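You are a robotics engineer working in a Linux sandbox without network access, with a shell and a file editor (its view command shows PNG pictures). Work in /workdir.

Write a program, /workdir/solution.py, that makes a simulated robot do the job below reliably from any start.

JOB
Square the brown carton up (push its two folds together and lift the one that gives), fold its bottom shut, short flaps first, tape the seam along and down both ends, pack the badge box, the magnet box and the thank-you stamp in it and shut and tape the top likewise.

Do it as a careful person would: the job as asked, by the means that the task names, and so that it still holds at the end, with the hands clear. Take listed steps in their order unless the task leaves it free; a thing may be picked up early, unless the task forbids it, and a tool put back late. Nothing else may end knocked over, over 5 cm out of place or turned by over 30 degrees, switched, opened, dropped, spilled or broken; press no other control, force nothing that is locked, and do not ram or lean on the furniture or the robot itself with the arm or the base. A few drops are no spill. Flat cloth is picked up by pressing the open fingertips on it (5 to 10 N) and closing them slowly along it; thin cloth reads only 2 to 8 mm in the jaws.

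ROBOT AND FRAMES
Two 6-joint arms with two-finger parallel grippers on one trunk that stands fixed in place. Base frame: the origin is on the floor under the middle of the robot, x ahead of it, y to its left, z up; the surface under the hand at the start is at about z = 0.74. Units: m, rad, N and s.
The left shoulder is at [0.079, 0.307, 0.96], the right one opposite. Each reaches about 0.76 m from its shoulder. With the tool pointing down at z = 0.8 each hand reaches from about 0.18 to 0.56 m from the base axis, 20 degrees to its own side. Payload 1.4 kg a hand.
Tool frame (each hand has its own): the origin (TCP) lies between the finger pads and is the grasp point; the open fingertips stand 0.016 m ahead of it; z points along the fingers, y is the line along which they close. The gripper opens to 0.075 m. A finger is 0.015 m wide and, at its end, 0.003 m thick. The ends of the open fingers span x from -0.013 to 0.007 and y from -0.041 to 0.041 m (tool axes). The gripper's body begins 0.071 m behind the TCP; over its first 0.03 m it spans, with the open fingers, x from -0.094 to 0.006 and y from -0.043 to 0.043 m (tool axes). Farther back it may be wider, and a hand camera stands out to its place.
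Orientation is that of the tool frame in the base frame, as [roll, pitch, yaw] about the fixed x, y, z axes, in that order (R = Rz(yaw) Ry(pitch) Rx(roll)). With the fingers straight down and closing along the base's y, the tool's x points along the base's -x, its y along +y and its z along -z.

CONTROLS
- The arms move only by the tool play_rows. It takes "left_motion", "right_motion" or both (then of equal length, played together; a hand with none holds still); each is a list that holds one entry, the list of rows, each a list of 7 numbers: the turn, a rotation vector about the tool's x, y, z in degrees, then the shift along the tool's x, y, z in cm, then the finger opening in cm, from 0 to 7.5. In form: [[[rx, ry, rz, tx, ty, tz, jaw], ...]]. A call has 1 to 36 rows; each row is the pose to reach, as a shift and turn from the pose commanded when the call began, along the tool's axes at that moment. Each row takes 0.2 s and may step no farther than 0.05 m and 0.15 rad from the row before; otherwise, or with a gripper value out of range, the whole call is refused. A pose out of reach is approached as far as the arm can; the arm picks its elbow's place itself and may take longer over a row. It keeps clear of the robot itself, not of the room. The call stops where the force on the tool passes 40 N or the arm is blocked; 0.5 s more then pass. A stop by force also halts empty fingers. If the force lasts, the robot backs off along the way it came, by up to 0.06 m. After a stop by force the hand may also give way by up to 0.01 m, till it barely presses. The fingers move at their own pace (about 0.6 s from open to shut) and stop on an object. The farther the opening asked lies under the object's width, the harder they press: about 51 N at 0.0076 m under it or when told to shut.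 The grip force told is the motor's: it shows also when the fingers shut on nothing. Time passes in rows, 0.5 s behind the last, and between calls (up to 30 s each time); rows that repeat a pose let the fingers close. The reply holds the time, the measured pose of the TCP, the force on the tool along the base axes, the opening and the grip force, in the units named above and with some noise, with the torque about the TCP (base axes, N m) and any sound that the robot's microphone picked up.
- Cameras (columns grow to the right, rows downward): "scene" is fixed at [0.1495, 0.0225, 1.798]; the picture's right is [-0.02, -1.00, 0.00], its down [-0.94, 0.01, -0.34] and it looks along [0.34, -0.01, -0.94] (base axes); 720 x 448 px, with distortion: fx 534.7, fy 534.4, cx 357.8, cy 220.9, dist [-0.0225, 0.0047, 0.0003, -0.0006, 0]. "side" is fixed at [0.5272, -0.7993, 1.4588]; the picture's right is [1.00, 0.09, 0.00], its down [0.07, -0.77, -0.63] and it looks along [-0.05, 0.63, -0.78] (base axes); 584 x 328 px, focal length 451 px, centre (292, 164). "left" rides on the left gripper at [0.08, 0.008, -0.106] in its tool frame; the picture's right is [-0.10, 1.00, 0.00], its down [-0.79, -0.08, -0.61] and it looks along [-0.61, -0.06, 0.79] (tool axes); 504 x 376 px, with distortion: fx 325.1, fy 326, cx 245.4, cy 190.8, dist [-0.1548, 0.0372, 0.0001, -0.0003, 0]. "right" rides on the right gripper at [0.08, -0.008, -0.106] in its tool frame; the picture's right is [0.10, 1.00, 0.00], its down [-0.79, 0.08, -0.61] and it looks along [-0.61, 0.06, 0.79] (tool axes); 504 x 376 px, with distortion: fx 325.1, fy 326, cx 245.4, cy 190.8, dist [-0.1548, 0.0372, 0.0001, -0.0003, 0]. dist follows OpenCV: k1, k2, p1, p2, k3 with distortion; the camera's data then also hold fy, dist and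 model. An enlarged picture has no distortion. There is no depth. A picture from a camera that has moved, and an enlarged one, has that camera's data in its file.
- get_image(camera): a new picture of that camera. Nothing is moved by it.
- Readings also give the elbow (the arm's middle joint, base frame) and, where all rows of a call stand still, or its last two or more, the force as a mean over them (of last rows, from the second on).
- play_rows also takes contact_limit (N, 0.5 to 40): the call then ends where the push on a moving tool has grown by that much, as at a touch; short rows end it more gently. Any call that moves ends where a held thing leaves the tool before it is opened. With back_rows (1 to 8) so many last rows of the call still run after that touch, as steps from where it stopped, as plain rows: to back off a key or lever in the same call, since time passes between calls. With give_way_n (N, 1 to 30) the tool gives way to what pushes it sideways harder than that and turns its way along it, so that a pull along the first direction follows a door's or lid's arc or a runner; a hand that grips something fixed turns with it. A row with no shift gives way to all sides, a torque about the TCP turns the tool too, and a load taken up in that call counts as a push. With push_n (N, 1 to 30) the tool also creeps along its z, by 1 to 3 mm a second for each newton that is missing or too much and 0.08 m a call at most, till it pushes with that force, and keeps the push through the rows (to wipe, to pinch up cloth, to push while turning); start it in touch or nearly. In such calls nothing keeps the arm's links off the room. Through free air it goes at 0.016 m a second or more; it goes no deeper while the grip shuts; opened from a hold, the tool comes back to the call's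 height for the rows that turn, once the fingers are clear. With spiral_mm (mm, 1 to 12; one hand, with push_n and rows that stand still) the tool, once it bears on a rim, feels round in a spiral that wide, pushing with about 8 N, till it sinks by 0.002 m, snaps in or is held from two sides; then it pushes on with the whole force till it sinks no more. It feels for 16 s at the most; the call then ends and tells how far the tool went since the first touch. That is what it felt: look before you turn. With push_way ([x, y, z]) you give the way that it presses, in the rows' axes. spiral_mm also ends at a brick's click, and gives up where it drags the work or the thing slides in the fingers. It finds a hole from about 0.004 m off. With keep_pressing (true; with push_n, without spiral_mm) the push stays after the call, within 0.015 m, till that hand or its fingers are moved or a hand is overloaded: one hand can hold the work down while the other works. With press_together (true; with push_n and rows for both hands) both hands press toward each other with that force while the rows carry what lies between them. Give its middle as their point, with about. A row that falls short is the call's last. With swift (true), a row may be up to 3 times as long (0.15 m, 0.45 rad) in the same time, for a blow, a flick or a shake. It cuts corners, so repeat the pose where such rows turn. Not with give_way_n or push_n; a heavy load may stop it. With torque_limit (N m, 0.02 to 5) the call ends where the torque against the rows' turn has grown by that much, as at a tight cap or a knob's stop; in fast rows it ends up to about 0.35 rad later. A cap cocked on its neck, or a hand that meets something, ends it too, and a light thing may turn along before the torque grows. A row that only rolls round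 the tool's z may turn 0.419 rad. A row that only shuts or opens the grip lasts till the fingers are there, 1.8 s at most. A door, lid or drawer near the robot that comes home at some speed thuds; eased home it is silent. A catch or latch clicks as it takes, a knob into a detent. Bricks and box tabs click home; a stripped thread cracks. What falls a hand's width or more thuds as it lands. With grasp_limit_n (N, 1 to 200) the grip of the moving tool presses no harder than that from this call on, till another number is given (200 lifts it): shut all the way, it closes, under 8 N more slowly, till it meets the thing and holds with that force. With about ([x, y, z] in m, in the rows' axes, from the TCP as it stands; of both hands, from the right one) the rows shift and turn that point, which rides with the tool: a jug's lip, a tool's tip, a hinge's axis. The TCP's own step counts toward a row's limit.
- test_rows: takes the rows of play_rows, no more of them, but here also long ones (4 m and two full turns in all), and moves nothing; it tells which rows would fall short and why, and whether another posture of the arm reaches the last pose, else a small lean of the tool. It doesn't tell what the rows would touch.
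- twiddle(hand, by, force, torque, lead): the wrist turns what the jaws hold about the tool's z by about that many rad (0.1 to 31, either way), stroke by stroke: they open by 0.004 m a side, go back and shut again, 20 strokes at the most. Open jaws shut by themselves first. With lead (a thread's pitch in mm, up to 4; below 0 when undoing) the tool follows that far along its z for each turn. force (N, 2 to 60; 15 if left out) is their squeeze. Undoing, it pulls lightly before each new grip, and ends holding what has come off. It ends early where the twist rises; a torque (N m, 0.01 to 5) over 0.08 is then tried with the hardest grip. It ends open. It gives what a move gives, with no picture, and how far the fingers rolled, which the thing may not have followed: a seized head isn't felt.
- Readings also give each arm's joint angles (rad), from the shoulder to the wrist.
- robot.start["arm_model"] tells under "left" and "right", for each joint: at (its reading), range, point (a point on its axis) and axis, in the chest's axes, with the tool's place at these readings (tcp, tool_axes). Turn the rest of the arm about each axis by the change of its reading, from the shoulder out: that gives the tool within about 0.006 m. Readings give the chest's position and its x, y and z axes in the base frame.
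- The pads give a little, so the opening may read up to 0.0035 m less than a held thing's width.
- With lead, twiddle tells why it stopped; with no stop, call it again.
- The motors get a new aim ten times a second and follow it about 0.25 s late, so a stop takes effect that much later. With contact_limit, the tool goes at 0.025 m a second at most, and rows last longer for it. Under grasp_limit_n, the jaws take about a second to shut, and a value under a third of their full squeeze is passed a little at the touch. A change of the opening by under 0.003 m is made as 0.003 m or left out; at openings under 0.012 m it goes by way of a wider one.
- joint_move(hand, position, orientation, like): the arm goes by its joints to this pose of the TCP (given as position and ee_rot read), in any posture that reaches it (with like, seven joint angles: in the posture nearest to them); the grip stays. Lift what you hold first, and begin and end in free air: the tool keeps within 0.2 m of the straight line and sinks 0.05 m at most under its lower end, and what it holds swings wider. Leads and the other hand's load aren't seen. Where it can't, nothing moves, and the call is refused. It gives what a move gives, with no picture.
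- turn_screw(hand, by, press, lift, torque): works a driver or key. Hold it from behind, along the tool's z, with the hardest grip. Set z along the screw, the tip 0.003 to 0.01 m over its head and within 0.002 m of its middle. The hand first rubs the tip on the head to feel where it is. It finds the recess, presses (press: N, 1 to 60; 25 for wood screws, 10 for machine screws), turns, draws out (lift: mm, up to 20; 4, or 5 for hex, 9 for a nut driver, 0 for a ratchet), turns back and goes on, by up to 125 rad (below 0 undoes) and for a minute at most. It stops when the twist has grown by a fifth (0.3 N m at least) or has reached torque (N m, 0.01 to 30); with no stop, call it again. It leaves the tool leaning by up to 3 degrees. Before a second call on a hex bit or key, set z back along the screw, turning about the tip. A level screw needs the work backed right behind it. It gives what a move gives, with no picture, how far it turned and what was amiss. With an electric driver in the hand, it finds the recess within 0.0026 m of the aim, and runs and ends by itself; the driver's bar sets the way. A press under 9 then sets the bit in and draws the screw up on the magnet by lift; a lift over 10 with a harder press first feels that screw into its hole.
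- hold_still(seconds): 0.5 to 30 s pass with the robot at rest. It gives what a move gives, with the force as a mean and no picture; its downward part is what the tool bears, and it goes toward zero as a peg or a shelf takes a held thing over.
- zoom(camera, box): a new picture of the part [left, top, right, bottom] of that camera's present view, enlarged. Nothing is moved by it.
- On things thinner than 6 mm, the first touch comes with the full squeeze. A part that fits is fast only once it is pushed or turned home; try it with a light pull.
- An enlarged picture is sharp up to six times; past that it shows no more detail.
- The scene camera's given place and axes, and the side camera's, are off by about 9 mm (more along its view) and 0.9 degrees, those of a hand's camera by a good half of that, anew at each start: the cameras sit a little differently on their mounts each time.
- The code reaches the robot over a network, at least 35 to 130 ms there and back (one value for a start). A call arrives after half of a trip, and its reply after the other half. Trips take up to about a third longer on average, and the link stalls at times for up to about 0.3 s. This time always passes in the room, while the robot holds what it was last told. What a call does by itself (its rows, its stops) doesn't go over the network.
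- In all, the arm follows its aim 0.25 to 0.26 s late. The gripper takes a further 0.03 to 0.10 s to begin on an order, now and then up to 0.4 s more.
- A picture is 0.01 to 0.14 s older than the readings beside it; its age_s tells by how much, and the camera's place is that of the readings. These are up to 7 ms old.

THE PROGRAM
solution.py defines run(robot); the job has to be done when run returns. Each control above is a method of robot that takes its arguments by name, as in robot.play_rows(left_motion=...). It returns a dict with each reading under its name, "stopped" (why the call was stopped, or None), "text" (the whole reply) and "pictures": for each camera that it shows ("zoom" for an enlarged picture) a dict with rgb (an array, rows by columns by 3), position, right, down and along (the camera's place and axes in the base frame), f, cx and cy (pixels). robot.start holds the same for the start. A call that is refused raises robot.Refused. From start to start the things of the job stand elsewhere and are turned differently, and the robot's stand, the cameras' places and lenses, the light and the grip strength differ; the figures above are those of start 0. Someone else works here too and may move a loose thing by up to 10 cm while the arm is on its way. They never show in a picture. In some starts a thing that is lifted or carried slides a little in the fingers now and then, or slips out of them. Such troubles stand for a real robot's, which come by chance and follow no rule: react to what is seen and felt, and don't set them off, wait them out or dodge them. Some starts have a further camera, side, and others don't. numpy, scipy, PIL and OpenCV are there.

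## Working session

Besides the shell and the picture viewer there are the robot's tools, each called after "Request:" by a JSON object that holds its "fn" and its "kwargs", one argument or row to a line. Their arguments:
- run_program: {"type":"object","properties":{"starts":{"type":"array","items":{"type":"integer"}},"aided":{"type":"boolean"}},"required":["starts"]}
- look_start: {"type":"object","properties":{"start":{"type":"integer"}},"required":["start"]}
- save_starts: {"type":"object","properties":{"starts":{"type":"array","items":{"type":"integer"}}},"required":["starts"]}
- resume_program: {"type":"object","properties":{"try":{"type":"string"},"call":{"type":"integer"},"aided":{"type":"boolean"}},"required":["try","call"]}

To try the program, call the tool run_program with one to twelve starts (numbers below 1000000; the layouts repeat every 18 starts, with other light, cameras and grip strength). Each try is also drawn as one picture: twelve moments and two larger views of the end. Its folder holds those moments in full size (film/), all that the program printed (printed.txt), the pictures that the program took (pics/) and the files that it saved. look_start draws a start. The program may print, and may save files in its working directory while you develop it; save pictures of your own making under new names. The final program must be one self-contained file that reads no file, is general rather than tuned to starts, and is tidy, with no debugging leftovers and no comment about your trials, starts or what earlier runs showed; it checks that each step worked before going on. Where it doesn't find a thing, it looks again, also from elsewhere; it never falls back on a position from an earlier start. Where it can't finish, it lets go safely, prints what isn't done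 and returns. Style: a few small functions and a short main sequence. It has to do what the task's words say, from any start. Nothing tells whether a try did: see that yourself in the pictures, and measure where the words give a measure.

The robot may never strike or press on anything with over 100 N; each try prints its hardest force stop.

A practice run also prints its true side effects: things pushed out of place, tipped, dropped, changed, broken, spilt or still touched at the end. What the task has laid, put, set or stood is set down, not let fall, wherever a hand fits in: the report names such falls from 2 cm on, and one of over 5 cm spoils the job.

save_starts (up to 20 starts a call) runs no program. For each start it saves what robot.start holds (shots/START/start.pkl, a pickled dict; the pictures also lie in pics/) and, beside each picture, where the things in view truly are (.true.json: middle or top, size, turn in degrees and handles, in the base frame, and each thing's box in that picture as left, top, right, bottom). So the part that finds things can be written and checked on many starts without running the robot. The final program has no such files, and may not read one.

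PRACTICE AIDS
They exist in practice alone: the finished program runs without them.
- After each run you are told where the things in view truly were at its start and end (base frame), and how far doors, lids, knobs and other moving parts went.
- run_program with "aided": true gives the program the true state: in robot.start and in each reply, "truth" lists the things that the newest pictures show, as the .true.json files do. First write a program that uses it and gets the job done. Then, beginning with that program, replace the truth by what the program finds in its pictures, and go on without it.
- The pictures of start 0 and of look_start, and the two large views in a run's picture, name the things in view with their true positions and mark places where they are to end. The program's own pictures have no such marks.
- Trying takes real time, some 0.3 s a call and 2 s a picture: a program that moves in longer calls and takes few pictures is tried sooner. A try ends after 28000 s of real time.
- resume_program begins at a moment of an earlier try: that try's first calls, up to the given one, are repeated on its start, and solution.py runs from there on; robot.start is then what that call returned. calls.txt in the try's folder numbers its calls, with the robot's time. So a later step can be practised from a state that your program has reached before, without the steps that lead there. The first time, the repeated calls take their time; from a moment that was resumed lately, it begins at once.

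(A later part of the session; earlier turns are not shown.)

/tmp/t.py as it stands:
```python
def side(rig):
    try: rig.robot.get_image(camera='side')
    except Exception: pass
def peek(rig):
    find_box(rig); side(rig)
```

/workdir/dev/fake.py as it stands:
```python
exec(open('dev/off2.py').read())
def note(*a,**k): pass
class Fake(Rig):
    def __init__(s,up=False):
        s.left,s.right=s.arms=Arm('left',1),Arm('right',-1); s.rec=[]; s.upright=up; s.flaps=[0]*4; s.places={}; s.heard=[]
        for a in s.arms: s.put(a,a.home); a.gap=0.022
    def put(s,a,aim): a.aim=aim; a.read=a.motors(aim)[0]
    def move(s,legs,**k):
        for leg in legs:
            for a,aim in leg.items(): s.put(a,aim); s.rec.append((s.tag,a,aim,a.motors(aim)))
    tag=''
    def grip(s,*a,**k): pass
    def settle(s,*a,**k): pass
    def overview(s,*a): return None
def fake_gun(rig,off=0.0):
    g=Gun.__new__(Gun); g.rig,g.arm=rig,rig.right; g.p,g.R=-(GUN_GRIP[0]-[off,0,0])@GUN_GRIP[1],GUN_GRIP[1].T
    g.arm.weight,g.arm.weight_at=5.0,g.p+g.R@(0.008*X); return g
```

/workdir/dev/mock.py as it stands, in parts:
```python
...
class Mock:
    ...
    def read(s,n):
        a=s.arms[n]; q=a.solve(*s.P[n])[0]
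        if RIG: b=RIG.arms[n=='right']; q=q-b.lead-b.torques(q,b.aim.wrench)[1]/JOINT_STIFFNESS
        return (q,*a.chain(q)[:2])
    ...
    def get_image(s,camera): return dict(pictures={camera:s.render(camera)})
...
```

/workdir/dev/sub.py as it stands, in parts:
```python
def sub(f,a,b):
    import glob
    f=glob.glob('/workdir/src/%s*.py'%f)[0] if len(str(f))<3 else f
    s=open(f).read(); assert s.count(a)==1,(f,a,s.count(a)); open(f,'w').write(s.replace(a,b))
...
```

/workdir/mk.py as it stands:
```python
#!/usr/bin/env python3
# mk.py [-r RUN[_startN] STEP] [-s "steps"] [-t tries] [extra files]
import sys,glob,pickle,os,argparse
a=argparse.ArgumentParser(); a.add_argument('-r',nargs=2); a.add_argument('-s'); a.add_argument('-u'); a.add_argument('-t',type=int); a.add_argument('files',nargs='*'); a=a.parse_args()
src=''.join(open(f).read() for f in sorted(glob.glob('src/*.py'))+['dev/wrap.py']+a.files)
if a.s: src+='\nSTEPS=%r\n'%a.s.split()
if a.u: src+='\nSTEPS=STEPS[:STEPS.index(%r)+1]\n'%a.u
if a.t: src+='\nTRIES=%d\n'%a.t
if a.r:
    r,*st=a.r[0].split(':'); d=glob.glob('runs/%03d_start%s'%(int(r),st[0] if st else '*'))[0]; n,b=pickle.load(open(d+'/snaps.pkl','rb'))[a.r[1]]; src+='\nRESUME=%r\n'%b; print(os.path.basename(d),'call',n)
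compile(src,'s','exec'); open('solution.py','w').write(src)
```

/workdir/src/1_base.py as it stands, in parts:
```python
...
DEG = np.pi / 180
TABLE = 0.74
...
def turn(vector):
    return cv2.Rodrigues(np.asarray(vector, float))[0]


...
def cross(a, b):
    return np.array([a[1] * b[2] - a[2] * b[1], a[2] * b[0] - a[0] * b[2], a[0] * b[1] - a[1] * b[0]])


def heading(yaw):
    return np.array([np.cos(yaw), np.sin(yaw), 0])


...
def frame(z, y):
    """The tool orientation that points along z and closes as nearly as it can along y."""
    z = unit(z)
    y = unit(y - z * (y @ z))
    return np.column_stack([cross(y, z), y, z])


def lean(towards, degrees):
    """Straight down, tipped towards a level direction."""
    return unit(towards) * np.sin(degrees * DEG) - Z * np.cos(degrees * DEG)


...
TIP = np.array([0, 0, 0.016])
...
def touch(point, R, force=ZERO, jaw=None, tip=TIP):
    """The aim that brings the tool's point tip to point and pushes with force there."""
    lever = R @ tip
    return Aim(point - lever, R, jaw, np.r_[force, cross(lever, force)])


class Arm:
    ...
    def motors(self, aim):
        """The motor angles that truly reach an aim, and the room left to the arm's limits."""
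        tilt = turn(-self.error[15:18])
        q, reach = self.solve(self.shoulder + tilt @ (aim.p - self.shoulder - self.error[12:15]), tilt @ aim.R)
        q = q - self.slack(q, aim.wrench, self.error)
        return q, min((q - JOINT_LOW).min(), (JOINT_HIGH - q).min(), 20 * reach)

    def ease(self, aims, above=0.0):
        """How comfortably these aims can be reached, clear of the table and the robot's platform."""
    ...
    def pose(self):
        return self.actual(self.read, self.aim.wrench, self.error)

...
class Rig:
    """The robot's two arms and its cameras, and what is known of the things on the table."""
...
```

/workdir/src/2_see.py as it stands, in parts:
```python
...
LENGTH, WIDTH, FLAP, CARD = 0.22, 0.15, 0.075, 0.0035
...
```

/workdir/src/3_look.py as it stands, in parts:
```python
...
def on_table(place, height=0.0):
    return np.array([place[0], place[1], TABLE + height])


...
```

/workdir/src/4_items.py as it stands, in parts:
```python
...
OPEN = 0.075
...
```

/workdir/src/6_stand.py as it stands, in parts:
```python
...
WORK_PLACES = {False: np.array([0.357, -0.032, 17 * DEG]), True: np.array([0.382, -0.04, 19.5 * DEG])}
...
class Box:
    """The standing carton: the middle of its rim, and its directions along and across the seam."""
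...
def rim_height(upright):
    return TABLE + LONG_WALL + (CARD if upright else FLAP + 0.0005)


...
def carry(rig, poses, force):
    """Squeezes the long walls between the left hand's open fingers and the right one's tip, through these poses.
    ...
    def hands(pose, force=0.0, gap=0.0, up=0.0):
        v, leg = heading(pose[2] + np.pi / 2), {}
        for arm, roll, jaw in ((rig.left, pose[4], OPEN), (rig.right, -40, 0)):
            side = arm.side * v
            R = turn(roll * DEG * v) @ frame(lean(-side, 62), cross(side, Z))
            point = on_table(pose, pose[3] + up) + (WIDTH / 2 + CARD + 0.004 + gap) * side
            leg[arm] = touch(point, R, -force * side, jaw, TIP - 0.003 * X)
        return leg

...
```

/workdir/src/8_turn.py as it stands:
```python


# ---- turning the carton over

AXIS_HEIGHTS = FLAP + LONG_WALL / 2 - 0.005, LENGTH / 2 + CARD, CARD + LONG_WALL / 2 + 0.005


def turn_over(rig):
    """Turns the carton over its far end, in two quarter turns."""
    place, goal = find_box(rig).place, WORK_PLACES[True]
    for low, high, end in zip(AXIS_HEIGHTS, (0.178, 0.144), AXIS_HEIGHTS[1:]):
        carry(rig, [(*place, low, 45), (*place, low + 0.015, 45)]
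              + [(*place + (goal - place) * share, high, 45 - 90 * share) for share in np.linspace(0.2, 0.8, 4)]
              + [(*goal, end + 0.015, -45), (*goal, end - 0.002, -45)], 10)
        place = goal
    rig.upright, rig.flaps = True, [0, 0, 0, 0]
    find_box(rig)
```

```bash
cd /workdir && cat src/8_tape.py; cat dev/off2.py dev/sub.py l.sh tl.sh
```

```text
# ---- the tape gun

ROLLER = np.array([0.1415, -0.051, 0.003])
GUN_GRIP = np.array([-0.05, -0.017, 0]), frame(lean(X, 35), Y)
GUN_PARTS = np.array([cuboid([-0.09, -0.017, 0], np.eye(3), (0.127, 0.021, 0.028))]
                     + [cuboid([0.034, 0.008, 0.002], turn(angle * DEG * Z), (0.106, 0.014, 0.048))
                        for angle in range(0, 180, 15)])


def lying_gun(x, y, yaw):
    return [x, y, TABLE + 0.029] + GUN_PARTS @ turn(yaw * Z).T


def spot_gun(view, near=np.array([0.42, -0.5]), span=0.3):
    return spot(view, lying_gun, 'brown or teal', near, span, np.arange(-90, 91, 6) * DEG)


class Gun:
    """The tape gun in the right hand: its place and turn there, and where it belongs on the table."""

    def __init__(self, rig):
        self.rig, self.arm = rig, rig.right
        self.p, self.R = -GUN_GRIP[0] @ GUN_GRIP[1], GUN_GRIP[1].T
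        self.place = reach_for(rig, 'tape gun', self.arm, spot_gun, self.plan)[1]
        rig.grip([self.arm], 0, rows=4, grasp_limit_n=200)
        check(0.015 < self.arm.gap < 0.03, 'the tape gun is not in the fingers')
        self.arm.weight, self.arm.weight_at = 5.0, self.p + self.R @ (0.008 * X)

    def plan(self, place):
        grasp = self.lying(place)
        return self.arm, (Aim(grasp.p - 0.1 * grasp.R[:, 2], grasp.R, OPEN), grasp)

    def lying(self, place, height=0.0):
        return touch(on_table(place, 0.029 + height), turn(place[2] * Z) @ self.R.T, tip=self.p)

    def roller(self):
        return self.arm.point(self.p + self.R @ ROLLER)

    def over(self, box, u, z, slope, force=ZERO, v=0.0):
        """The aim that has the roller at u and z by the seam, with the handle raised by slope towards the robot."""
        R = turn((box.place[2] - 0.7 * np.clip(u, -0.1, 0.122)) * Z) @ turn(slope * DEG * Y) @ turn(90 * DEG * X)
        return touch(box.at(u, v, z), R @ self.R.T, force, tip=self.p + self.R @ ROLLER)

    def measure(self):
        """Finds how the gun has come to sit in the fingers."""
        p, R = self.arm.pose()

        def held(*x):
            turned = turn(self.R @ x[3:]) @ self.R
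            return self.p + self.R @ (GUN_GRIP[0] + x[:3]) - turned @ GUN_GRIP[0], turned

        def shape(*x):
            return p + (held(*x)[0] + GUN_PARTS @ held(*x)[1].T) @ R.T

        found = fit([self.rig.overview(p, 0.45)], shape, 'brown or teal', np.zeros(6),
                    [0.015, 0.001, 0.005, 0.02, 0.08, 0.005], (0.025, 0.02, 0.012, 0.006, 0.004, 0.003), gap=0.005)
        note('held', np.round(found.x * ([1000] * 3 + [1 / DEG] * 3), 1), round(found.seen, 2), round(found.matched, 2))  #dev
        check(self.arm.gap > 0.015 and found.seen > 0.2 and found.matched > 0.6, 'the tape gun has slipped')
        self.p, self.R = held(*found.x)

    def put_back(self):
        self.rig.travel({self.arm: self.lying(self.place, 0.15)})
        self.rig.go(self.arm, self.lying(self.place, 0.03), step=0.02)
        self.rig.go(self.arm, self.lying(self.place, 0.002), step=0.007)
        self.arm.weight = 0.0
        self.rig.go(self.arm, self.lying(self.place), rows=2)
        let_go(self.rig, self.arm, 0.05)
        self.rig.places['tape gun'] = self.place


# ---- taping

END, TOP, DEPTH = 0.126, 0.013, -0.06


def pressing(box, u, z, force, yaw, tilt):
    """The left hand's open fingers on the top, one each side of the seam."""
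    towards = turn(-yaw * DEG * Z) @ box.u
    return touch(box.at(u, 0, z), frame(lean(towards, tilt), cross(Z, towards)), -force * Z, OPEN)


def hold_flaps(rig, box):
    """Presses both long flaps shut near the robot's end, and the carton down on the table."""
    arm, hand = rig.left, partial(pressing, box, -0.04)
    held = arm.easiest(([hand(0.006, force, yaw, tilt) for force in (14, 19, 19)]
                        for tilt in (54, 51, 48, 45, 42) for yaw in (62, 70)), enough=0.02)
    rig.travel({arm: hand(0.09, 0, 15, 30)})
    rig.go(arm, hand(0.05, 0, 15, 30), step=0.015)
    rig.go(arm, hand(0.032, 3, 15, 32), hand(0.018, 9, 30, 40), *held, step=0.007, swing=0.07, hold=2)
    check(-0.012 < arm.point()[2] - box.c[2] < 0.02, 'the long flaps do not go down')


def leave_flaps(rig, box):
    p, R = rig.left.aim[:2]
    rig.go(rig.left, Aim(p + 0.014 * Z, R), rows=3, hold=0)
    rig.go(rig.left, Aim(p + 0.1 * box.v + 0.02 * Z, R), Aim(p + 0.22 * box.v + 0.08 * (box.u + Z), R), hold=0)


def hold_far_end(rig, box):
    rig.travel({rig.left: pressing(box, 0.04, 0.06, 0, 42, 26)})
    rig.go(rig.left, *(pressing(box, 0.04, z, force, 42, 26) for z, force in ((0.012, 0), (0.003, 4), (0.003, 19))),
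           step=0.015, rows=3)


class Taping:
    """Guides the gun's roller round the carton. It rolls freely, so it may not press on the corners."""

    def __init__(self, rig, gun, box):
        self.rig, self.gun, self.box = rig, gun, box
        self.drag, self.miss, self.hand = ZERO, ZERO, None

    def roll(self, u, z, slope, normal=ZERO, force=0.0, tolerance=0.008):
        """Rolls on to u and z, pressing on the face with this normal; the left hand braces the carton against that."""
        rig, box = self.rig, self.box
        for _ in range(5):
            self.drag = self.drag - (self.drag @ normal) * normal
            leg = {rig.right: self.gun.over(box, u, z, slope, self.drag - force * normal)}
            if self.hand:
                leg[rig.left] = self.hand._replace(wrench=self.hand.wrench + np.r_[force * self.brace, ZERO])
            rig.move([leg], step=0.006 if force else 0.012, swing=0.05, rows=2)
            check(rig.right.gap > 0.015, 'the tape gun has slipped')
            self.miss = box.at(u, 0, z) - self.gun.roller()
            stray = self.miss - (self.miss @ normal) * normal
            self.drag = np.clip(self.drag + 60 * stray, -2.5, 2.5)
            note('gun', self.gun, box, round(1000 * u), round(1000 * z), round(force, 1), np.round([box.u, box.v, Z] @ self.drag, 1))  #dev
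            if norm(stray) < tolerance:
                break
        check(norm(stray) < 0.015 and abs(self.miss @ normal) < 0.03, 'the roller does not follow the carton')

    def glide(self, u, z, slope, tolerance=0.012):
        self.drag = 0.5 * self.drag
        self.roll(u, z, slope, tolerance=tolerance)

    def feel(self, way):
        """Takes the face that the roller bears on to be where it is felt."""
        self.box.c = self.box.c - (self.miss @ way) * way

    def far_wall(self):
        rig, gun, box = self.rig, self.gun, self.box
        rig.go(gun.arm, gun.over(box, 0.09, 0.04, 62), step=0.02, hold=0)
        self.roll(0.09, TOP, 62, Z, 2)
        self.feel(Z)
        rig.go(gun.arm, gun.over(box, 0.09, 0.04, 62), gun.over(box, 0.15, 0.04, 68), gun.over(box, 0.147, DEPTH, 80),
               step=0.02, swing=0.07, hold=0)
        self.hand, self.brace = rig.left.aim, 0.45 * box.u
        self.glide(END + 0.01, DEPTH, 80, 0.005)
        self.roll(END, DEPTH, 80, box.u, 2)
        self.roll(END, DEPTH, 80, box.u, 5)
        self.drag = self.drag + 0.7 * Z
        for z, slope in ((-0.048, 79), (-0.036, 76), (-0.024, 72), (-0.013, 68)):
            self.roll(END, z, slope, box.u, 5, 0.005)
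        self.feel(box.u)
        self.glide(END + 0.003, -0.008, 66)
        self.hand = None
        self.glide(END + 0.003, 0.026, 62)
        self.glide(0.1, 0.024, 62, 0.004)
        self.roll(0.1, TOP, 62, Z, 2.5, 0.004)

    def seam(self, start, end):
        for u in np.linspace(start, end, 1 + int((start - end) / 0.012)):
            self.roll(u, TOP, np.interp(u, [-0.1, 0.06], [53, 62]), Z, np.interp(u, [0.03, 0.06], [7, 10]))
        self.feel(Z)

    def near_wall(self):
        rig, box = self.rig, self.box
        hold_far_end(rig, box)
        self.roll(-0.098, TOP, 52, Z, 6, 0.003)
        self.glide(-0.098, TOP + 0.004, 52)
        self.glide(-END - 0.012, TOP + 0.004, 48, 0.008)
        self.glide(-END - 0.01, -0.014, 42, 0.004)
        self.hand, self.brace = rig.left.aim, -0.45 * box.u
        self.roll(-END, -0.014, 41, -box.u, 2.5, 0.004)
        for z in np.linspace(-0.014, DEPTH, 5):
            self.roll(-END, z, 41, -box.u, 5.5, 0.005)
        self.feel(box.u)

    def cut(self):
        """Tips the gun until the blade cuts, and takes it away."""
        rig, gun, box = self.rig, self.gun, self.box
        rig.heard.clear()
        for slope in (48, 53, 58, 63):
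            self.roll(-END - 0.0008 * (slope - 46), DEPTH, slope, -box.u, 5, 0.014)
            if 'snap' in ' '.join(rig.heard):
                break
        rig.move([{rig.left: self.hand, gun.arm: gun.over(box, -0.148, DEPTH, slope)}], step=0.006, rows=3, hold=0)
        rig.move([{rig.left: Aim(self.hand.p + 0.01 * Z, self.hand.R), gun.arm: gun.over(box, -0.15, -0.01, 57)},
                  {rig.left: Aim(self.hand.p + 0.06 * Z, self.hand.R), gun.arm: gun.over(box, -0.145, 0.04, 60)}],
                 step=0.02, hold=0)


def lay_tape(rig, gun):
    rig.go(gun.arm, gun.lying(gun.place, 0.03), gun.lying(gun.place, 0.15), step=0.02, hold=0)
    box = find_box(rig)
    hold_flaps(rig, box)
    box = follow_box(rig, box)
    rig.travel({gun.arm: gun.over(box, 0.09, 0.08, 55, v=-0.1)}, hold=2)
    gun.measure()
    taping = Taping(rig, gun, box)
    taping.far_wall()
    taping.seam(0.1, 0.075)
    rig.flaps[2:] = 90, 90
    leave_flaps(rig, box)
    taping.box = follow_box(rig, taping.box)
    taping.seam(0.062, -0.09)
    taping.box = follow_box(rig, taping.box)
    taping.near_wall()
    taping.cut()
    rig.rest()


def tape(rig):
    gun = Gun(rig)
    try:
        lay_tape(rig, gun)
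    except (Trouble, rig.robot.Refused):
        rig.withdraw()
        raise
    finally:
        gun.put_back()
import glob,os,json,pickle,sys,time
if os.path.exists('/workdir/v/m.png'): os.remove('/workdir/v/m.png')
for f in sorted(glob.glob('/workdir/src/[0-8]_*.py')): exec(compile(open(f).read(),f,'exec'))
np.set_printoptions(precision=3,suppress=True,linewidth=200)
def loadpic(f):
    c=json.load(open(f[:-4]+'.json')); c['rgb']=np.ascontiguousarray(cv2.imread(f)[...,::-1]); return c
def mkview(f,table=None):
    c=loadpic(f); v=View(c,table); v.rgb=cv2.undistort(c['rgb'],v.K,np.array(c['dist'],float)) if c.get('dist') else c['rgb']; return v
def draw(v,B,pose=None,scale=1,full=False,col=(255,0,0),im=None):
    im=cv2.resize(v.rgb,None,fx=scale,fy=scale) if im is None else im
    if B is None: return im
    if full:
        for b in v.project(B,pose):
            for i,j in EDGES: cv2.line(im,*[tuple(np.clip(np.round((b[k]+0.5)*scale-0.5),-9999,9999).astype(int).tolist()) for k in(i,j)],col,1)
    else:
        for q in outline(v,B,pose,0.005)[1]: cv2.circle(im,tuple(np.round((q+0.5)*scale-0.5).astype(int).tolist()),1,col,-1)
    return im
def sheet(ims,cols,w,out='/workdir/v/m.png',ar=0.72):
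    h=int(w*ar); S=np.zeros((h*((len(ims)+cols-1)//cols),w*cols,3),np.uint8)
    for i,im in enumerate(ims):
        k=min(w/im.shape[1],h/im.shape[0]); im=cv2.resize(im,None,fx=k,fy=k,interpolation=cv2.INTER_AREA)[:h,:w]; S[i//cols*h:i//cols*h+im.shape[0],i%cols*w:i%cols*w+im.shape[1]]=im
    cv2.imwrite(out,S[...,::-1])
def true_flat(T):
    P=[];Q=[]
    for k,q in(('c',(-0.075,0)),('c back wall',(0.075,0)),('c left wall',(-0.11,0)),('c back top flap',(0.075,0.0888)),('c back bottom flap',(0.075,-0.0888)),('c front top flap',(-0.075,0.0888)),('c front bottom flap',(-0.075,-0.0888)),('c left top flap',(-0.11,0.085)),('c left bottom flap',(-0.11,-0.085))):
        if k in T: P.append(T[k]['centre'][:2]); Q.append((q[1],-q[0]))
    P=np.array(P);Q=np.array(Q); zp=(P-P.mean(0))@[1,1j]; zq=(Q-Q.mean(0))@[1,1j]; yaw=np.angle((zp*zq.conj()).sum())
    return np.array((*(P.mean(0)-turn(yaw*Z)[:2,:2]@Q.mean(0)),yaw))
LAY=pickle.load(open('/workdir/dev/lay.pkl','rb'))
def rundir(r):
    r,*st=str(r).split(':'); return glob.glob('/workdir/runs/%03d_start%s'%(int(r),st[0] if st else '*'))[0]
def views(r,who=None,cam=None):
    d=rundir(r); P=pickle.load(open(d+'/pics.pkl','rb'))
    fs=sorted([f for f in glob.glob(d+'/pics/*.png') if not os.path.basename(f).startswith('000')],key=lambda f:int(os.path.basename(f).split('_')[0]))[-len(P):]
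    out=[]
    for f,e in zip(fs,P):
        if (who is None or e['who'] in who.split()) and (cam is None or any(f.endswith(c+'.png') for c in cam.split())): out.append((f,e))
    return out
def getview(fe):
    f,e=fe; v=mkview(f,e['table']); v.p,v.R=e['p'],e['R']; v.e=e; v.name=f"#{e['n']} {os.path.basename(f)[:-4]}"; return v
def masks(v,colour='brown'): return (np.dstack([v.mask(colour),v.mask('table')*0.4,v.mask('table')])*255).astype(np.uint8)
def label(im,t): im=im.copy(); cv2.putText(im,t,(4,im.shape[1]//22),0,im.shape[1]/700,(255,255,0),max(1,im.shape[1]//400)); return im
def sub(f,a,b):
    import glob
    f=glob.glob('/workdir/src/%s*.py'%f)[0] if len(str(f))<3 else f
    s=open(f).read(); assert s.count(a)==1,(f,a,s.count(a)); open(f,'w').write(s.replace(a,b))
def cutsub(f,a,b,new):
    import glob
    f=glob.glob('/workdir/src/%s*.py'%f)[0] if len(str(f))<3 else f
    s=open(f).read(); assert s.count(a)==1,(f,a,s.count(a)); i=s.index(a); j=s.index(b,i+1) if b else len(s); open(f,'w').write(s[:i]+new+s[j:])
n=$(ls runs | cut -d_ -f1 | sort -n | tail -1)
for d in runs/${n}_*; do if [ $d/log.txt -nt solution.py ]; then echo $d; grep -v "${2:-^zzz}" $d/log.txt | tail -${1:-80} | cut -c1-210; else echo "old $d"; fi; done
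# tape log: merges heard sounds into gun lines
n=$(ls runs | cut -d_ -f1 | sort -n | tail -1)
for d in runs/${n}_start${1:-*}; do echo $d; sed -n "/== ${2:-tape}/,\$p" $d/log.txt | awk '/ roll \|/{h=""; if(match($0,/heard.*/)) h=substr($0,RSTART+6); if(match($0,/stopped.*/)) h=h substr($0,RSTART); match($0,/C\[.*T[-0-9\/?]*/); c=substr($0,RSTART,RLENGTH); sub(/ el.* az/," ",c); sub(/ W.*/,"",c); if(c==lc) c=""; else lc=c; n=$1; next} /^  gun/{sub(/in hand.*roller true/,"T"); sub(/read /,"R"); sub(/  gun /,""); print n,$0,c,h; next} /pic |rest|set_down|bring_to|crease_long|put_back|let_go|withdraw|back_off|reach_for|__init|hold_flaps|lay_tape/{next} {print}' | sed 's/ el-90//; s/ W[0-9]* B/ B/' | cut -c1-180; done
```

```bash
cd /workdir && cat > /tmp/a.py <<'E'
exec(open('dev/fake.py').read())
rig=Fake()
def hand(arm,pose,roll,ln,force=10,gap=0,up=0):
    v=heading(pose[2]+np.pi/2); side=arm.side*v
    R = turn(roll * DEG * v) @ frame(lean(-side, ln), cross(side, Z))
    point = on_table(pose, pose[3] + up) + (WIDTH / 2 + CARD + 0.004 + gap) * side
    return touch(point, R, -force * side, 0, TIP - 0.003 * X)
P=WORK_PLACES[True]
print('R',hand(rig.right,(*P,0.1),40,62).R)
for arm in rig.arms:
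  for ln in (55,62,70):
    print(arm.name,ln)
    for h in (0.055,0.11,0.178):
        print('  ',h,' '.join(f'{r}:{arm.ease([hand(arm,(*P,h),r,ln)]):.2f}' for r in range(-90,91,15)))
E
python3 /tmp/a.py
```

```text
R [[-0.378 -0.722 -0.579]
 [-0.632 -0.256  0.732]
 [-0.676  0.643 -0.36 ]]
left 55
   0.055 -90:-0.81 -75:-0.56 -60:-0.24 -45:0.12 -30:0.34 -15:0.33 0:0.32 15:0.33 30:0.34 45:0.36 60:0.26 75:0.10 90:-0.62
   0.11 -90:-0.71 -75:-0.35 -60:0.07 -45:0.28 -30:0.37 -15:0.48 0:0.61 15:0.74 30:0.58 45:0.41 60:0.26 75:0.10 90:-0.66
   0.178 -90:-0.40 -75:0.09 -60:0.27 -45:0.37 -30:0.49 -15:0.62 0:0.75 15:0.77 30:0.58 45:0.41 60:0.26 75:0.10 90:-0.76
left 62
   0.055 -90:-0.87 -75:-0.67 -60:-0.41 -45:-0.10 -30:0.20 -15:0.18 0:0.17 15:0.18 30:0.21 45:0.25 60:0.25 75:0.13 90:-0.17
   0.11 -90:-0.77 -75:-0.48 -60:-0.12 -45:0.23 -30:0.30 -15:0.40 0:0.51 15:0.62 30:0.54 45:0.39 60:0.25 75:0.13 90:-0.07
   0.178 -90:-0.46 -75:-0.03 -60:0.21 -45:0.29 -30:0.40 -15:0.51 0:0.62 15:0.71 30:0.54 45:0.39 60:0.25 75:0.13 90:0.07
left 70
   0.055 -90:-0.91 -75:-0.76 -60:-0.57 -45:-0.33 -30:-0.08 -15:0.01 0:-0.00 15:0.01 30:0.06 45:0.13 60:0.22 75:0.15 90:-0.27
   0.11 -90:-0.81 -75:-0.59 -60:-0.31 -45:-0.01 -30:0.25 -15:0.32 0:0.41 15:0.45 30:0.50 45:0.41 60:0.30 75:0.23 90:-0.17
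   0.178 -90:-0.49 -75:-0.15 -60:0.16 -45:0.23 -30:0.31 -15:0.41 0:0.50 15:0.58 30:0.53 45:0.41 60:0.30 75:0.23 90:0.03
right 55
   0.055 -90:-0.63 -75:0.01 -60:0.16 -45:0.11 -30:0.11 -15:0.14 0:0.18 15:0.19 30:-0.20 45:-0.67 60:-0.98 75:-1.51 90:-1.87
   0.11 -90:-0.52 -75:0.23 -60:0.16 -45:0.11 -30:0.11 -15:0.14 0:0.18 15:0.04 30:-0.34 45:-0.77 60:-0.91 75:-1.35 90:-1.62
   0.178 -90:-0.25 -75:0.29 -60:0.16 -45:0.11 -30:0.11 -15:0.14 0:0.15 15:-0.18 30:-0.60 45:-0.90 60:-1.04 75:-1.29 90:-1.45
right 62
   0.055 -90:-0.54 -75:0.09 -60:-0.08 -45:-0.12 -30:-0.09 -15:-0.02 0:0.05 15:0.11 30:-0.24 45:-0.70 60:-0.84 75:-1.28 90:-1.61
   0.11 -90:-0.42 -75:0.09 -60:-0.08 -45:-0.12 -30:-0.09 -15:-0.02 0:0.05 15:-0.04 30:-0.37 45:-0.81 60:-0.94 75:-1.10 90:-1.35
   0.178 -90:-0.18 -75:0.09 -60:-0.08 -45:-0.12 -30:-0.09 -15:-0.02 0:0.05 15:-0.25 30:-0.59 45:-0.94 60:-1.06 75:-1.18 90:-1.30
right 70
   0.055 -90:-0.43 -75:-0.81 -60:-0.70 -45:-0.57 -30:-0.43 -15:-0.29 0:-0.17 15:-0.04 30:-0.33 45:-0.76 60:-0.87 75:-0.99 90:-1.27
   0.11 -90:-0.32 -75:-0.81 -60:-0.70 -45:-0.57 -30:-0.43 -15:-0.29 0:-0.17 15:-0.17 30:-0.44 45:-0.86 60:-0.97 75:-1.08 90:-1.18
   0.178 -90:-0.09 -75:-0.81 -60:-0.70 -45:-0.57 -30:-0.43 -15:-0.29 0:-0.17 15:-0.36 30:-0.63 45:-1.00 60:-1.10 75:-1.20 90:-1.30
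```

```bash
cd /workdir && cat > /tmp/a.py <<'E'
exec(open('dev/fake.py').read())
rig=Fake()
def hand(arm,pose,roll,ln,tw=0,force=10,gap=0,up=0):
    v=heading(pose[2]+np.pi/2); side=arm.side*v
    R = turn(roll * DEG * v) @ frame(lean(-side, ln), cross(side, Z))@turn(tw*DEG*Z)
    point = on_table(pose, pose[3] + up) + (WIDTH / 2 + CARD + 0.004 + gap) * side
    return touch(point, R, -force * side, 0, TIP - 0.003 * X)
P=WORK_PLACES[True]
arm=rig.right
for roll in (0,-40,-75):
    print(roll,arm.motors(hand(arm,(*P,0.11),roll,62))[0])
for ln in (58,62,66):
  for roll in (-60,-40,-20,0):
    print(ln,roll,' '.join(f'{tw}:{min(arm.ease([hand(arm,(*P,h),roll,ln,tw)]) for h in(0.055,0.11,0.178)):.2f}' for tw in range(-60,61,15)))
for roll in (55,0,-35):
    print(roll,rig.left.motors(hand(rig.left,(*P,0.11),roll,62))[0])
E
python3 /tmp/a.py
```

```text
0 [ 0.124  0.75   1.505  1.265  0.515 -2.012]
-40 [ 0.072  0.451  2.146  0.384  0.356 -2.17 ]
-75 [ 0.035  0.629  2.546 -0.981  0.191 -1.965]
58 -60 -60:-1.07 -45:-0.78 -30:-0.49 -15:-0.20 0:0.08 15:0.18 30:0.04 45:-0.05 60:-0.09
58 -40 -60:-1.03 -45:-0.84 -30:-0.55 -15:-0.26 0:0.02 15:0.18 30:0.11 45:0.08 60:0.11
58 -20 -60:-1.07 -45:-0.80 -30:-0.51 -15:-0.22 0:0.06 15:0.22 30:0.22 45:0.26 60:0.35
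58 0 -60:-1.01 -45:-0.72 -30:-0.43 -15:-0.15 0:0.12 15:0.10 30:0.08 45:0.06 60:0.05
62 -60 -60:-0.92 -45:-0.95 -30:-0.66 -15:-0.37 0:-0.08 15:0.13 30:-0.00 45:-0.09 60:-0.13
62 -40 -60:-0.88 -45:-0.99 -30:-0.69 -15:-0.40 0:-0.11 15:0.12 30:0.04 45:0.02 60:0.05
62 -20 -60:-0.96 -45:-0.91 -30:-0.62 -15:-0.33 0:-0.05 15:0.14 30:0.14 45:0.19 60:0.28
62 0 -60:-1.08 -45:-0.80 -30:-0.51 -15:-0.23 0:0.05 15:0.03 30:0.02 45:0.00 60:-0.01
66 -60 -60:-0.66 -45:-0.95 -30:-0.92 -15:-0.62 0:-0.33 15:-0.05 30:-0.04 45:-0.13 60:-0.17
66 -40 -60:-0.70 -45:-1.00 -30:-0.87 -15:-0.58 0:-0.29 15:-0.01 30:-0.02 45:-0.04 60:-0.00
66 -20 -60:-0.83 -45:-1.04 -30:-0.75 -15:-0.46 0:-0.18 15:0.06 30:0.06 45:0.11 60:0.22
66 0 -60:-0.98 -45:-0.90 -30:-0.61 -15:-0.33 0:-0.05 15:-0.05 30:-0.06 45:-0.08 60:-0.09
55 [ 0.273  0.558  2.171 -0.235  0.334  0.098]
0 [ 0.481  0.186  2.549 -0.567  0.917 -0.413]
-35 [ 0.699  0.237  2.784 -1.077  1.343 -0.764]
```

```bash
cd /workdir && python3 - <<'E'
exec(open('dev/sub.py').read())
sub(6,"""        for arm, roll, jaw in ((rig.left, pose[4], OPEN), (rig.right, -40, 0)):
            side = arm.side * v
            R = turn(roll * DEG * v) @ frame(lean(-side, 62), cross(side, Z))
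""","""        for arm, roll, twist, jaw in ((rig.left, pose[4], 0, OPEN), (rig.right, -22, 20, 0)):
            side = arm.side * v
            R = turn(roll * DEG * v) @ frame(lean(-side, 61), cross(side, Z)) @ turn(twist * DEG * Z)
""")
f='src/8_turn.py'
sub(f,"[(*place, low, 45), (*place, low + 0.015, 45)]","[(*place, low, 56), (*place, low + 0.015, 56)]")
sub(f,"high, 45 - 90 * share)","high, 56 - 90 * share)")
sub(f,"[(*goal, end + 0.015, -45), (*goal, end - 0.002, -45)]","[(*goal, end + 0.015, -34), (*goal, end - 0.002, -34)]")
E
cat > /tmp/a.py <<'E'
exec(open('dev/fake.py').read())
rig=Fake(); box=Box(WORK_PLACES[False],rim_height(False))
find_box=lambda rig:box
check=lambda *a:None
box_line=lambda:''
turn_over(rig)
print(' '.join(f'{a.name[0]}{a.ease([aim]):.2f}' for t,a,aim,_ in rig.rec if a is rig.left))
print(' '.join(f'{a.name[0]}{a.ease([aim]):.2f}' for t,a,aim,_ in rig.rec if a is rig.right))
for up in (0,1):
  for d in ([0,0,0],[0.05,0,0],[-0.05,0,0],[0,0.06,0],[0,-0.06,0],[0,0,0.25],[0,0,-0.3]):
    rig.rec=[]; carry(rig,[(*WORK_PLACES[up]+d,rim_height(up)-TABLE-0.03,0)]*2,5); print(up,d,[round(min(a.ease([aim]) for t,a,aim,_ in rig.rec if a is b),2) for b in rig.arms])
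E
python3 /tmp/a.py; ./mk.py -r 76 end -s "turn_over peek" -t 1 /tmp/t.py
```

```text
l0.23 l0.24 l0.25 l0.26 l0.26 l0.26 l0.44 l0.64 l0.63 l0.51 l0.30 l0.28 l0.28 l0.26 l0.20 l0.32 l0.24 l0.26 l0.28 l0.29 l0.29 l0.29 l0.47 l0.66 l0.59 l0.45 l0.27 l0.17 l0.17 l0.16 l0.10 l0.18
r0.21 r0.34 r0.43 r0.43 r0.42 r0.42 r0.41 r0.41 r0.40 r0.37 r0.34 r0.34 r0.34 r0.31 r0.19 r0.09 r0.09 r0.19 r0.29 r0.34 r0.34 r0.34 r0.34 r0.34 r0.34 r0.34 r0.30 r0.16 r0.16 r0.16 r0.16 r0.09
0 [0, 0, 0] [np.float64(0.46), np.float64(0.2)]
0 [0.05, 0, 0] [np.float64(0.64), np.float64(0.11)]
0 [-0.05, 0, 0] [np.float64(0.29), np.float64(0.22)]
0 [0, 0.06, 0] [np.float64(0.45), np.float64(0.43)]
0 [0, -0.06, 0] [np.float64(0.54), np.float64(-0.13)]
0 [0, 0, 0.25] [np.float64(0.28), np.float64(-0.31)]
0 [0, 0, -0.3] [np.float64(0.51), np.float64(0.47)]
1 [0, 0, 0] [np.float64(0.35), np.float64(0.09)]
1 [0.05, 0, 0] [np.float64(0.35), np.float64(0.09)]
1 [-0.05, 0, 0] [np.float64(0.22), np.float64(0.09)]
1 [0, 0.06, 0] [np.float64(0.35), np.float64(0.3)]
1 [0, -0.06, 0] [np.float64(0.35), np.float64(-0.2)]
1 [0, 0, 0.25] [np.float64(0.25), np.float64(-0.27)]
1 [0, 0, -0.3] [np.float64(0.35), np.float64(0.3)]
076_start5 call 270
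```

Request:
{"fn": "resume_program", "kwargs": {
  "try": "076_start5",
  "call": 270,
  "aided": true
}}

```text
start 5: the program ran to its end; ended at 487 s after 15 calls; force stops 0; side effects: none; picture: runs/077_start5/film.png
truly, at the start (base frame, m): badge box middle [0.568, 0.063, 0.755], turned -179.0 degrees; brown carton inside top [0.39, -0.209, 0.818], turned -117.0 degrees; magnet box middle [0.428, 0.013, 0.757], turned 23.0 degrees; thank-you stamp middle [0.595, -0.097, 0.752], turned -149.0 degrees; brown carton back wall middle [0.362, -0.363, 0.751], turned to 178.0 degrees (shut 90.0, open 0.0); brown carton back bottom flap middle [0.283, -0.323, 0.751], turned to 0.0 degrees (shut 90.0, open 0.0); brown carton right wall middle [0.346, -0.395, 0.744], turned to 2.0 degrees (shut 90.0, open 0.0); brown carton right bottom flap middle [0.27, -0.356, 0.744], turned to -0.0 degrees (shut 90.0, open 0.0); brown carton back top flap middle [0.441, -0.403, 0.751], turned to 0.0 degrees (shut 90.0, open 0.0); brown carton right top flap middle [0.421, -0.433, 0.744], turned to -0.0 degrees (shut 90.0, open 0.0); brown carton front bottom flap middle [0.35, -0.189, 0.742], turned to 0.0 degrees (shut 90.0, open 0.0); brown carton left wall middle [0.446, -0.198, 0.748], turned to 2.0 degrees (shut 90.0, open 0.0); brown carton left bottom flap middle [0.37, -0.16, 0.748], turned to 0.0 degrees (shut 90.0, open 0.0); brown carton front top flap middle [0.509, -0.27, 0.742], turned to 0.0 degrees (shut 90.0, open 0.0); brown carton left top flap middle [0.521, -0.237, 0.748], turned to 0.0 degrees (shut 90.0, open 0.0); teal tape gun middle [0.556, -0.662, 0.769], turned 19.0 degrees
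truly, at the end (base frame, m): brown carton middle [0.393, -0.009, 0.866], turned 166.0 degrees; badge box middle [0.408, 0.321, 0.755], turned 179.0 degrees; brown carton inside top [0.374, -0.083, 0.911], turned 166.0 degrees; magnet box middle [0.304, 0.322, 0.757], turned 0.0 degrees; thank-you stamp middle [0.507, 0.32, 0.752], turned -180.0 degrees; brown carton back wall middle [0.349, -0.156, 0.866], turned to 92.5 degrees (shut 90.0, open 0.0); brown carton back bottom flap middle [0.358, -0.119, 0.917], turned to 90.4 degrees (shut 90.0, open 0.0); brown carton right bottom flap middle [0.299, -0.066, 0.91], turned to 94.4 degrees (shut 90.0, open 0.0); brown carton left bottom flap middle [0.443, -0.099, 0.91], turned to 94.6 degrees (shut 90.0, open 0.0); brown carton back top flap middle [0.349, -0.155, 0.778], turned to 1.2 degrees (shut 90.0, open 0.0); brown carton front bottom flap middle [0.383, -0.046, 0.917], turned to 90.4 degrees (shut 90.0, open 0.0); brown carton right wall middle [0.262, -0.055, 0.866], turned to 87.5 degrees (shut 90.0, open 0.0); brown carton left wall middle [0.479, -0.11, 0.866], turned to 87.4 degrees (shut 90.0, open 0.0); brown carton right top flap middle [0.262, -0.055, 0.782], turned to -0.0 degrees (shut 90.0, open 0.0); brown carton left top flap middle [0.479, -0.11, 0.782], turned to 0.0 degrees (shut 90.0, open 0.0)
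truly, parts that move: brown carton back wall turns from 90 (shut) to 0 (open) degrees: 178 at the start, 92.5 to 178 on the way, 92.5 at the end; brown carton back bottom flap turns from 90 (shut) to 0 (open) degrees: 0 at the start, 0 to 90.5 on the way, 90.4 at the end; brown carton right wall turns from 90 (shut) to 0 (open) degrees: 2 at the start, 2 to 87.5 on the way, 87.5 at the end; brown carton right bottom flap turns from 90 (shut) to 0 (open) degrees: -0 at the start, -0 to 94.5 on the way, 94.4 at the end; brown carton back top flap turns from 90 (shut) to 0 (open) degrees: 0 at the start, -0.3 to 6 on the way, 1.2 at the end; brown carton right top flap turns from 90 (shut) to 0 (open) degrees: -0 at the start, -0 to -0 on the way, -0 at the end; brown carton front bottom flap turns from 90 (shut) to 0 (open) degrees: 0 at the start, 0 to 90.4 on the way, 90.4 at the end; brown carton left wall turns from 90 (shut) to 0 (open) degrees: 2 at the start, 2 to 87.5 on the way, 87.4 at the end
turn_over: stopped in row 35 (left hand): the arm was blocked (hand on something outside); the commanded pose is now the measured one
```

```bash
cd /workdir && ./l.sh 60
```

```text
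runs/077_start5
== turn_over #270 454s C[358 -41 866] el-90 az17 W88 B95/94/90/90 T0/0/1/2
#271 pic scene find_box
  box [357 -44] [17 88 0 95 95 90 90] 0.92 0.93 true C[358 -41 866] el-90 az17 W88 B95/94/90/90 T0/0/1/2
#272 460s carry |l[317 79 946] e[-1 0 -3]1d F[1 0 1] g75 |r[394 -169 946] e[0 -2 -1]1d F[-2 1 -1] g0 C[358 -41 866] el-90 az17 W88 B95/94/90/90 T0/0/1/2
#273 462s carry |l[326 44 859] e[-2 0 0]1d F[0 1 1] g75 |r[381 -132 854] e[-2 -1 -3]0d F[3 -1 -1] g0 C[358 -41 866] el-90 az17 W88 B95/94/90/90 T0/0/1/2
#274 463s carry |l[328 45 858] e[-1 1 -1]1d F[0 0 1] g75 |r[385 -132 857] e[2 0 -1]0d F[0 0 -2] g0 C[358 -41 866] el-90 az17 W88 B95/94/90/90 T0/0/1/2
#275 465s carry |l[330 36 858] e[-1 0 -1]0d F[-6 11 2] g75 |r[377 -121 859] e[-4 3 1]1d F[5 -11 -1] g0 C[358 -43 867] el-90 az16 W88 B95/94/90/90 T0/0/1/1
#276 473s carry |l[359 -17 961] e[4 -54 106]24d F[1 1 2] g75 |r[402 -78 922] e[-7 39 69]17d F[0 0 1] g0 C[371 -74 866] el-90 az-12 W87 B95/94/90/90 T0/0/-4/3 stopped:stopped in row 35 (left hand): the arm was b
#277 474s carry |l[357 -18 963] e[0 0 0]0d F[0 2 2] g75 |r[402 -78 922] e[-7 39 69]17d F[0 0 2] g0 C[371 -74 866] el-90 az-12 W87 B95/94/90/90 T0/0/-4/3
#278 475s carry |l[357 -18 963] e[0 0 0]0d F[-1 1 1] g75 |r[402 -78 923] e[0 0 0]0d F[0 1 1] g0 C[371 -74 866] el-90 az-12 W87 B95/94/90/90 T0/0/-3/3
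#279 477s carry |l[365 0 950] e[12 -43 95]21d F[-4 -3 11] g74 |r[406 -83 917] e[-6 39 64]16d F[-6 6 14] g0 C[371 -74 866] el-90 az-12 W87 B95/94/90/90 T0/0/-3/3
  TROUBLE turn_over stopped in row 35 (left hand): the arm was blocked (hand on something outside); the commanded pose is now the measured one
#280 479s back_off |l[365 2 946] e[12 -41 92]20d F[-1 -6 8] g75 |r[433 -87 926] e[21 36 73]17d F[4 6 15] g74 C[365 -82 866] el-90 az-15 W87 B95/94/90/90 T0/0/-5/6
#281 480s withdraw |l[365 0 953] e[-1 -2 6]1d F[0 0 -1] g75 |r[436 -82 933] e[4 4 7]1d F[2 0 1] g75 C[366 -82 866] el-90 az-14 W87 B95/94/90/90 T0/0/-2/1
#282 482s withdraw |l[354 19 971] e[-1 0 3]0d F[1 -2 -2] g75 |r[434 -105 950] e[-1 1 0]0d F[-2 1 1] g75 C[366 -82 866] el-90 az-15 W87 B95/94/90/90 T0/0/-2/1
#283 483s withdraw |l[354 20 982] e[-1 1 1]0d F[-1 1 -3] g75 |r[434 -106 976] e[-1 1 -5]1d F[0 1 -2] g75 C[366 -82 866] el-90 az-15 W87 B95/94/90/90 T0/0/-2/1
#284 485s back_off |r[434 -106 976] e[0 1 -5]1d F[0 0 -2] g75 C[366 -82 866] el-90 az-15 W87 B95/94/90/90 T0/0/-2/1
#285 487s back_off C[366 -82 866] el-90 az-15 W87 B95/94/90/90 T0/0/-2/1
== FAILED turn_over
```

```bash
cd /workdir && ls runs/077_start5/film runs/077_start5/pics; cat m.py; tail -20 runs/077_start5/calls.txt
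```

```text
runs/077_start5/film:
00_298s.png
01_315s.png
02_334s.png
03_334s.png
04_352s.png
05_372s.png
06_393s.png
07_414s.png
08_440s.png
09_440s.png
10_465s.png
11_487s.png

runs/077_start5/pics:
318_side.json
318_side.png
319_zoom.json
319_zoom.png
#!/usr/bin/env python3
# montage: m.py [-r run] [-c cols] [-w width] [-s start] [-e end] [-k pattern]
import sys,glob,os,argparse
from PIL import Image,ImageDraw
a=argparse.ArgumentParser(); a.add_argument('-r',default=None); a.add_argument('-c',type=int,default=3); a.add_argument('-w',type=int,default=500)
a.add_argument('-s',type=int,default=0); a.add_argument('-e',type=int,default=None); a.add_argument('-k',default=''); a.add_argument('-o',default='v/m.png'); a.add_argument('-d',default='pics'); a.add_argument('-i',default=None); a.add_argument('-t',type=int,default=1)
a=a.parse_args()
runs=sorted(glob.glob('runs/*'),key=lambda s:int(os.path.basename(s).split('_')[0]))
d=runs[-1] if a.r is None else [r for r in runs if int(os.path.basename(r).split('_')[0])==int(a.r)][0]
fs=[f for f in glob.glob(f'{d}/{a.d}/*.png') if not os.path.basename(f).startswith('000_') and any(k in os.path.basename(f) for k in a.k.split(','))]
def key(f):
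    b=os.path.basename(f).split('_')[0]
    return (int(b) if b.isdigit() else 0,f)
fs.sort(key=key)
fs=fs[a.s:a.e:a.t] if a.i is None else [fs[int(i)] for i in a.i.split(',')]
h=int(a.w*0.66); n=len(fs); rows=(n+a.c-1)//a.c
W=Image.new('RGB',(a.w*min(a.c,n),h*rows))
for i,f in enumerate(fs):
    im=Image.open(f).convert('RGB'); k=min(a.w/im.width,h/im.height); im=im.resize((int(im.width*k),int(im.height*k)),Image.LANCZOS)
    ImageDraw.Draw(im).text((3,3),os.path.basename(f)[:-4],fill=(255,255,0))
    W.paste(im,((i%a.c)*a.w,(i//a.c)*h))
W.save(a.o); print(d,n,W.size)
266 449.8 s play_rows
267 451.3 s play_rows
268 454.4 s play_rows
269 454.5 s zoom
270 454.7 s get_image
271 454.9 s zoom
272 459.7 s play_rows
273 461.8 s play_rows
274 462.8 s play_rows
275 464.9 s play_rows
276 473.1 s play_rows
277 474.1 s joint_move
278 474.9 s joint_move
279 477.0 s play_rows
280 478.7 s play_rows
281 480.3 s play_rows
282 482.0 s play_rows
283 483.4 s play_rows
284 485.1 s joint_move
285 486.6 s joint_move
```

```bash
cd /workdir && ./m.py -d film -s -2 -c 2 -w 700
```

```text
runs/077_start5 2 (1400, 462)
```

View /workdir/v/m.png

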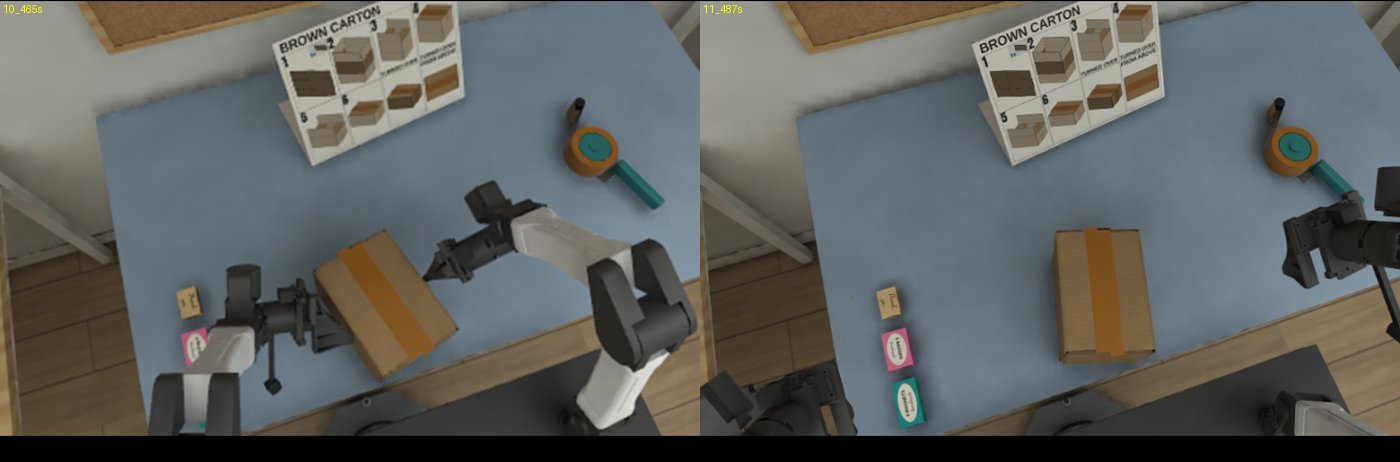

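```bash
cd /workdir && cat > /tmp/x.py <<'E'
_move=Rig.move
def move(s,legs,**k):
    if len(legs)>3:
        for leg in legs: _move(s,[leg],**{**k,'hold':0}); D['T'] and s.robot.get_image(camera='side')
    else: _move(s,legs,**k)
Rig.move=move
E
./mk.py -r 76 end -s "turn_over peek" -t 1 /tmp/t.py /tmp/x.py
```

```text
076_start5 call 270
```

Request:
{"fn": "resume_program", "kwargs": {
  "try": "076_start5",
  "call": 270,
  "aided": true
}}

```text
start 5: the program ran to its end; ended at 491 s after 27 calls; force stops 0; side effects: none; picture: runs/078_start5/film.png
truly, at the start (base frame, m): badge box middle [0.568, 0.063, 0.755], turned -179.0 degrees; brown carton inside top [0.39, -0.209, 0.818], turned -117.0 degrees; magnet box middle [0.428, 0.013, 0.757], turned 23.0 degrees; thank-you stamp middle [0.595, -0.097, 0.752], turned -149.0 degrees; brown carton back wall middle [0.362, -0.363, 0.751], turned to 178.0 degrees (shut 90.0, open 0.0); brown carton back bottom flap middle [0.283, -0.323, 0.751], turned to 0.0 degrees (shut 90.0, open 0.0); brown carton right wall middle [0.346, -0.395, 0.744], turned to 2.0 degrees (shut 90.0, open 0.0); brown carton right bottom flap middle [0.27, -0.356, 0.744], turned to -0.0 degrees (shut 90.0, open 0.0); brown carton back top flap middle [0.441, -0.403, 0.751], turned to 0.0 degrees (shut 90.0, open 0.0); brown carton right top flap middle [0.421, -0.433, 0.744], turned to -0.0 degrees (shut 90.0, open 0.0); brown carton front bottom flap middle [0.35, -0.189, 0.742], turned to 0.0 degrees (shut 90.0, open 0.0); brown carton left wall middle [0.446, -0.198, 0.748], turned to 2.0 degrees (shut 90.0, open 0.0); brown carton left bottom flap middle [0.37, -0.16, 0.748], turned to 0.0 degrees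 (shut 90.0, open 0.0); brown carton front top flap middle [0.509, -0.27, 0.742], turned to 0.0 degrees (shut 90.0, open 0.0); brown carton left top flap middle [0.521, -0.237, 0.748], turned to 0.0 degrees (shut 90.0, open 0.0); teal tape gun middle [0.556, -0.662, 0.769], turned 19.0 degrees
truly, at the end (base frame, m): brown carton middle [0.385, 0.001, 0.866], turned 168.0 degrees; badge box middle [0.408, 0.321, 0.755], turned 179.0 degrees; brown carton inside top [0.37, -0.074, 0.911], turned 168.0 degrees; magnet box middle [0.304, 0.322, 0.757], turned 0.0 degrees; thank-you stamp middle [0.507, 0.32, 0.752], turned -180.0 degrees; brown carton back wall middle [0.348, -0.148, 0.866], turned to 92.6 degrees (shut 90.0, open 0.0); brown carton back bottom flap middle [0.356, -0.111, 0.917], turned to 90.4 degrees (shut 90.0, open 0.0); brown carton right bottom flap middle [0.294, -0.06, 0.91], turned to 94.3 degrees (shut 90.0, open 0.0); brown carton left bottom flap middle [0.439, -0.087, 0.91], turned to 94.5 degrees (shut 90.0, open 0.0); brown carton back top flap middle [0.348, -0.147, 0.778], turned to 1.9 degrees (shut 90.0, open 0.0); brown carton front bottom flap middle [0.378, -0.036, 0.917], turned to 90.4 degrees (shut 90.0, open 0.0); brown carton right wall middle [0.257, -0.051, 0.866], turned to 87.4 degrees (shut 90.0, open 0.0); brown carton left wall middle [0.476, -0.096, 0.866], turned to 87.4 degrees (shut 90.0, open 0.0); brown carton right top flap middle [0.257, -0.051, 0.782], turned to -0.0 degrees (shut 90.0, open 0.0); brown carton left top flap middle [0.476, -0.096, 0.782], turned to -0.0 degrees (shut 90.0, open 0.0)
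truly, parts that move: brown carton back wall turns from 90 (shut) to 0 (open) degrees: 178 at the start, 92.5 to 178 on the way, 92.6 at the end; brown carton back bottom flap turns from 90 (shut) to 0 (open) degrees: 0 at the start, 0 to 90.4 on the way, 90.4 at the end; brown carton right wall turns from 90 (shut) to 0 (open) degrees: 2 at the start, 2 to 87.5 on the way, 87.4 at the end; brown carton right bottom flap turns from 90 (shut) to 0 (open) degrees: -0 at the start, -0 to 94.5 on the way, 94.3 at the end; brown carton back top flap turns from 90 (shut) to 0 (open) degrees: 0 at the start, 0 to 12.1 on the way, 1.9 at the end; brown carton right top flap turns from 90 (shut) to 0 (open) degrees: -0 at the start, -0 to -0 on the way, -0 at the end; brown carton front bottom flap turns from 90 (shut) to 0 (open) degrees: 0 at the start, 0 to 90.4 on the way, 90.4 at the end; brown carton left wall turns from 90 (shut) to 0 (open) degrees: 2 at the start, 2 to 87.5 on the way, 87.4 at the end
turn_over: stopped in row 3 (left hand): the arm was blocked (hand on something outside); the commanded pose is now the measured one
```

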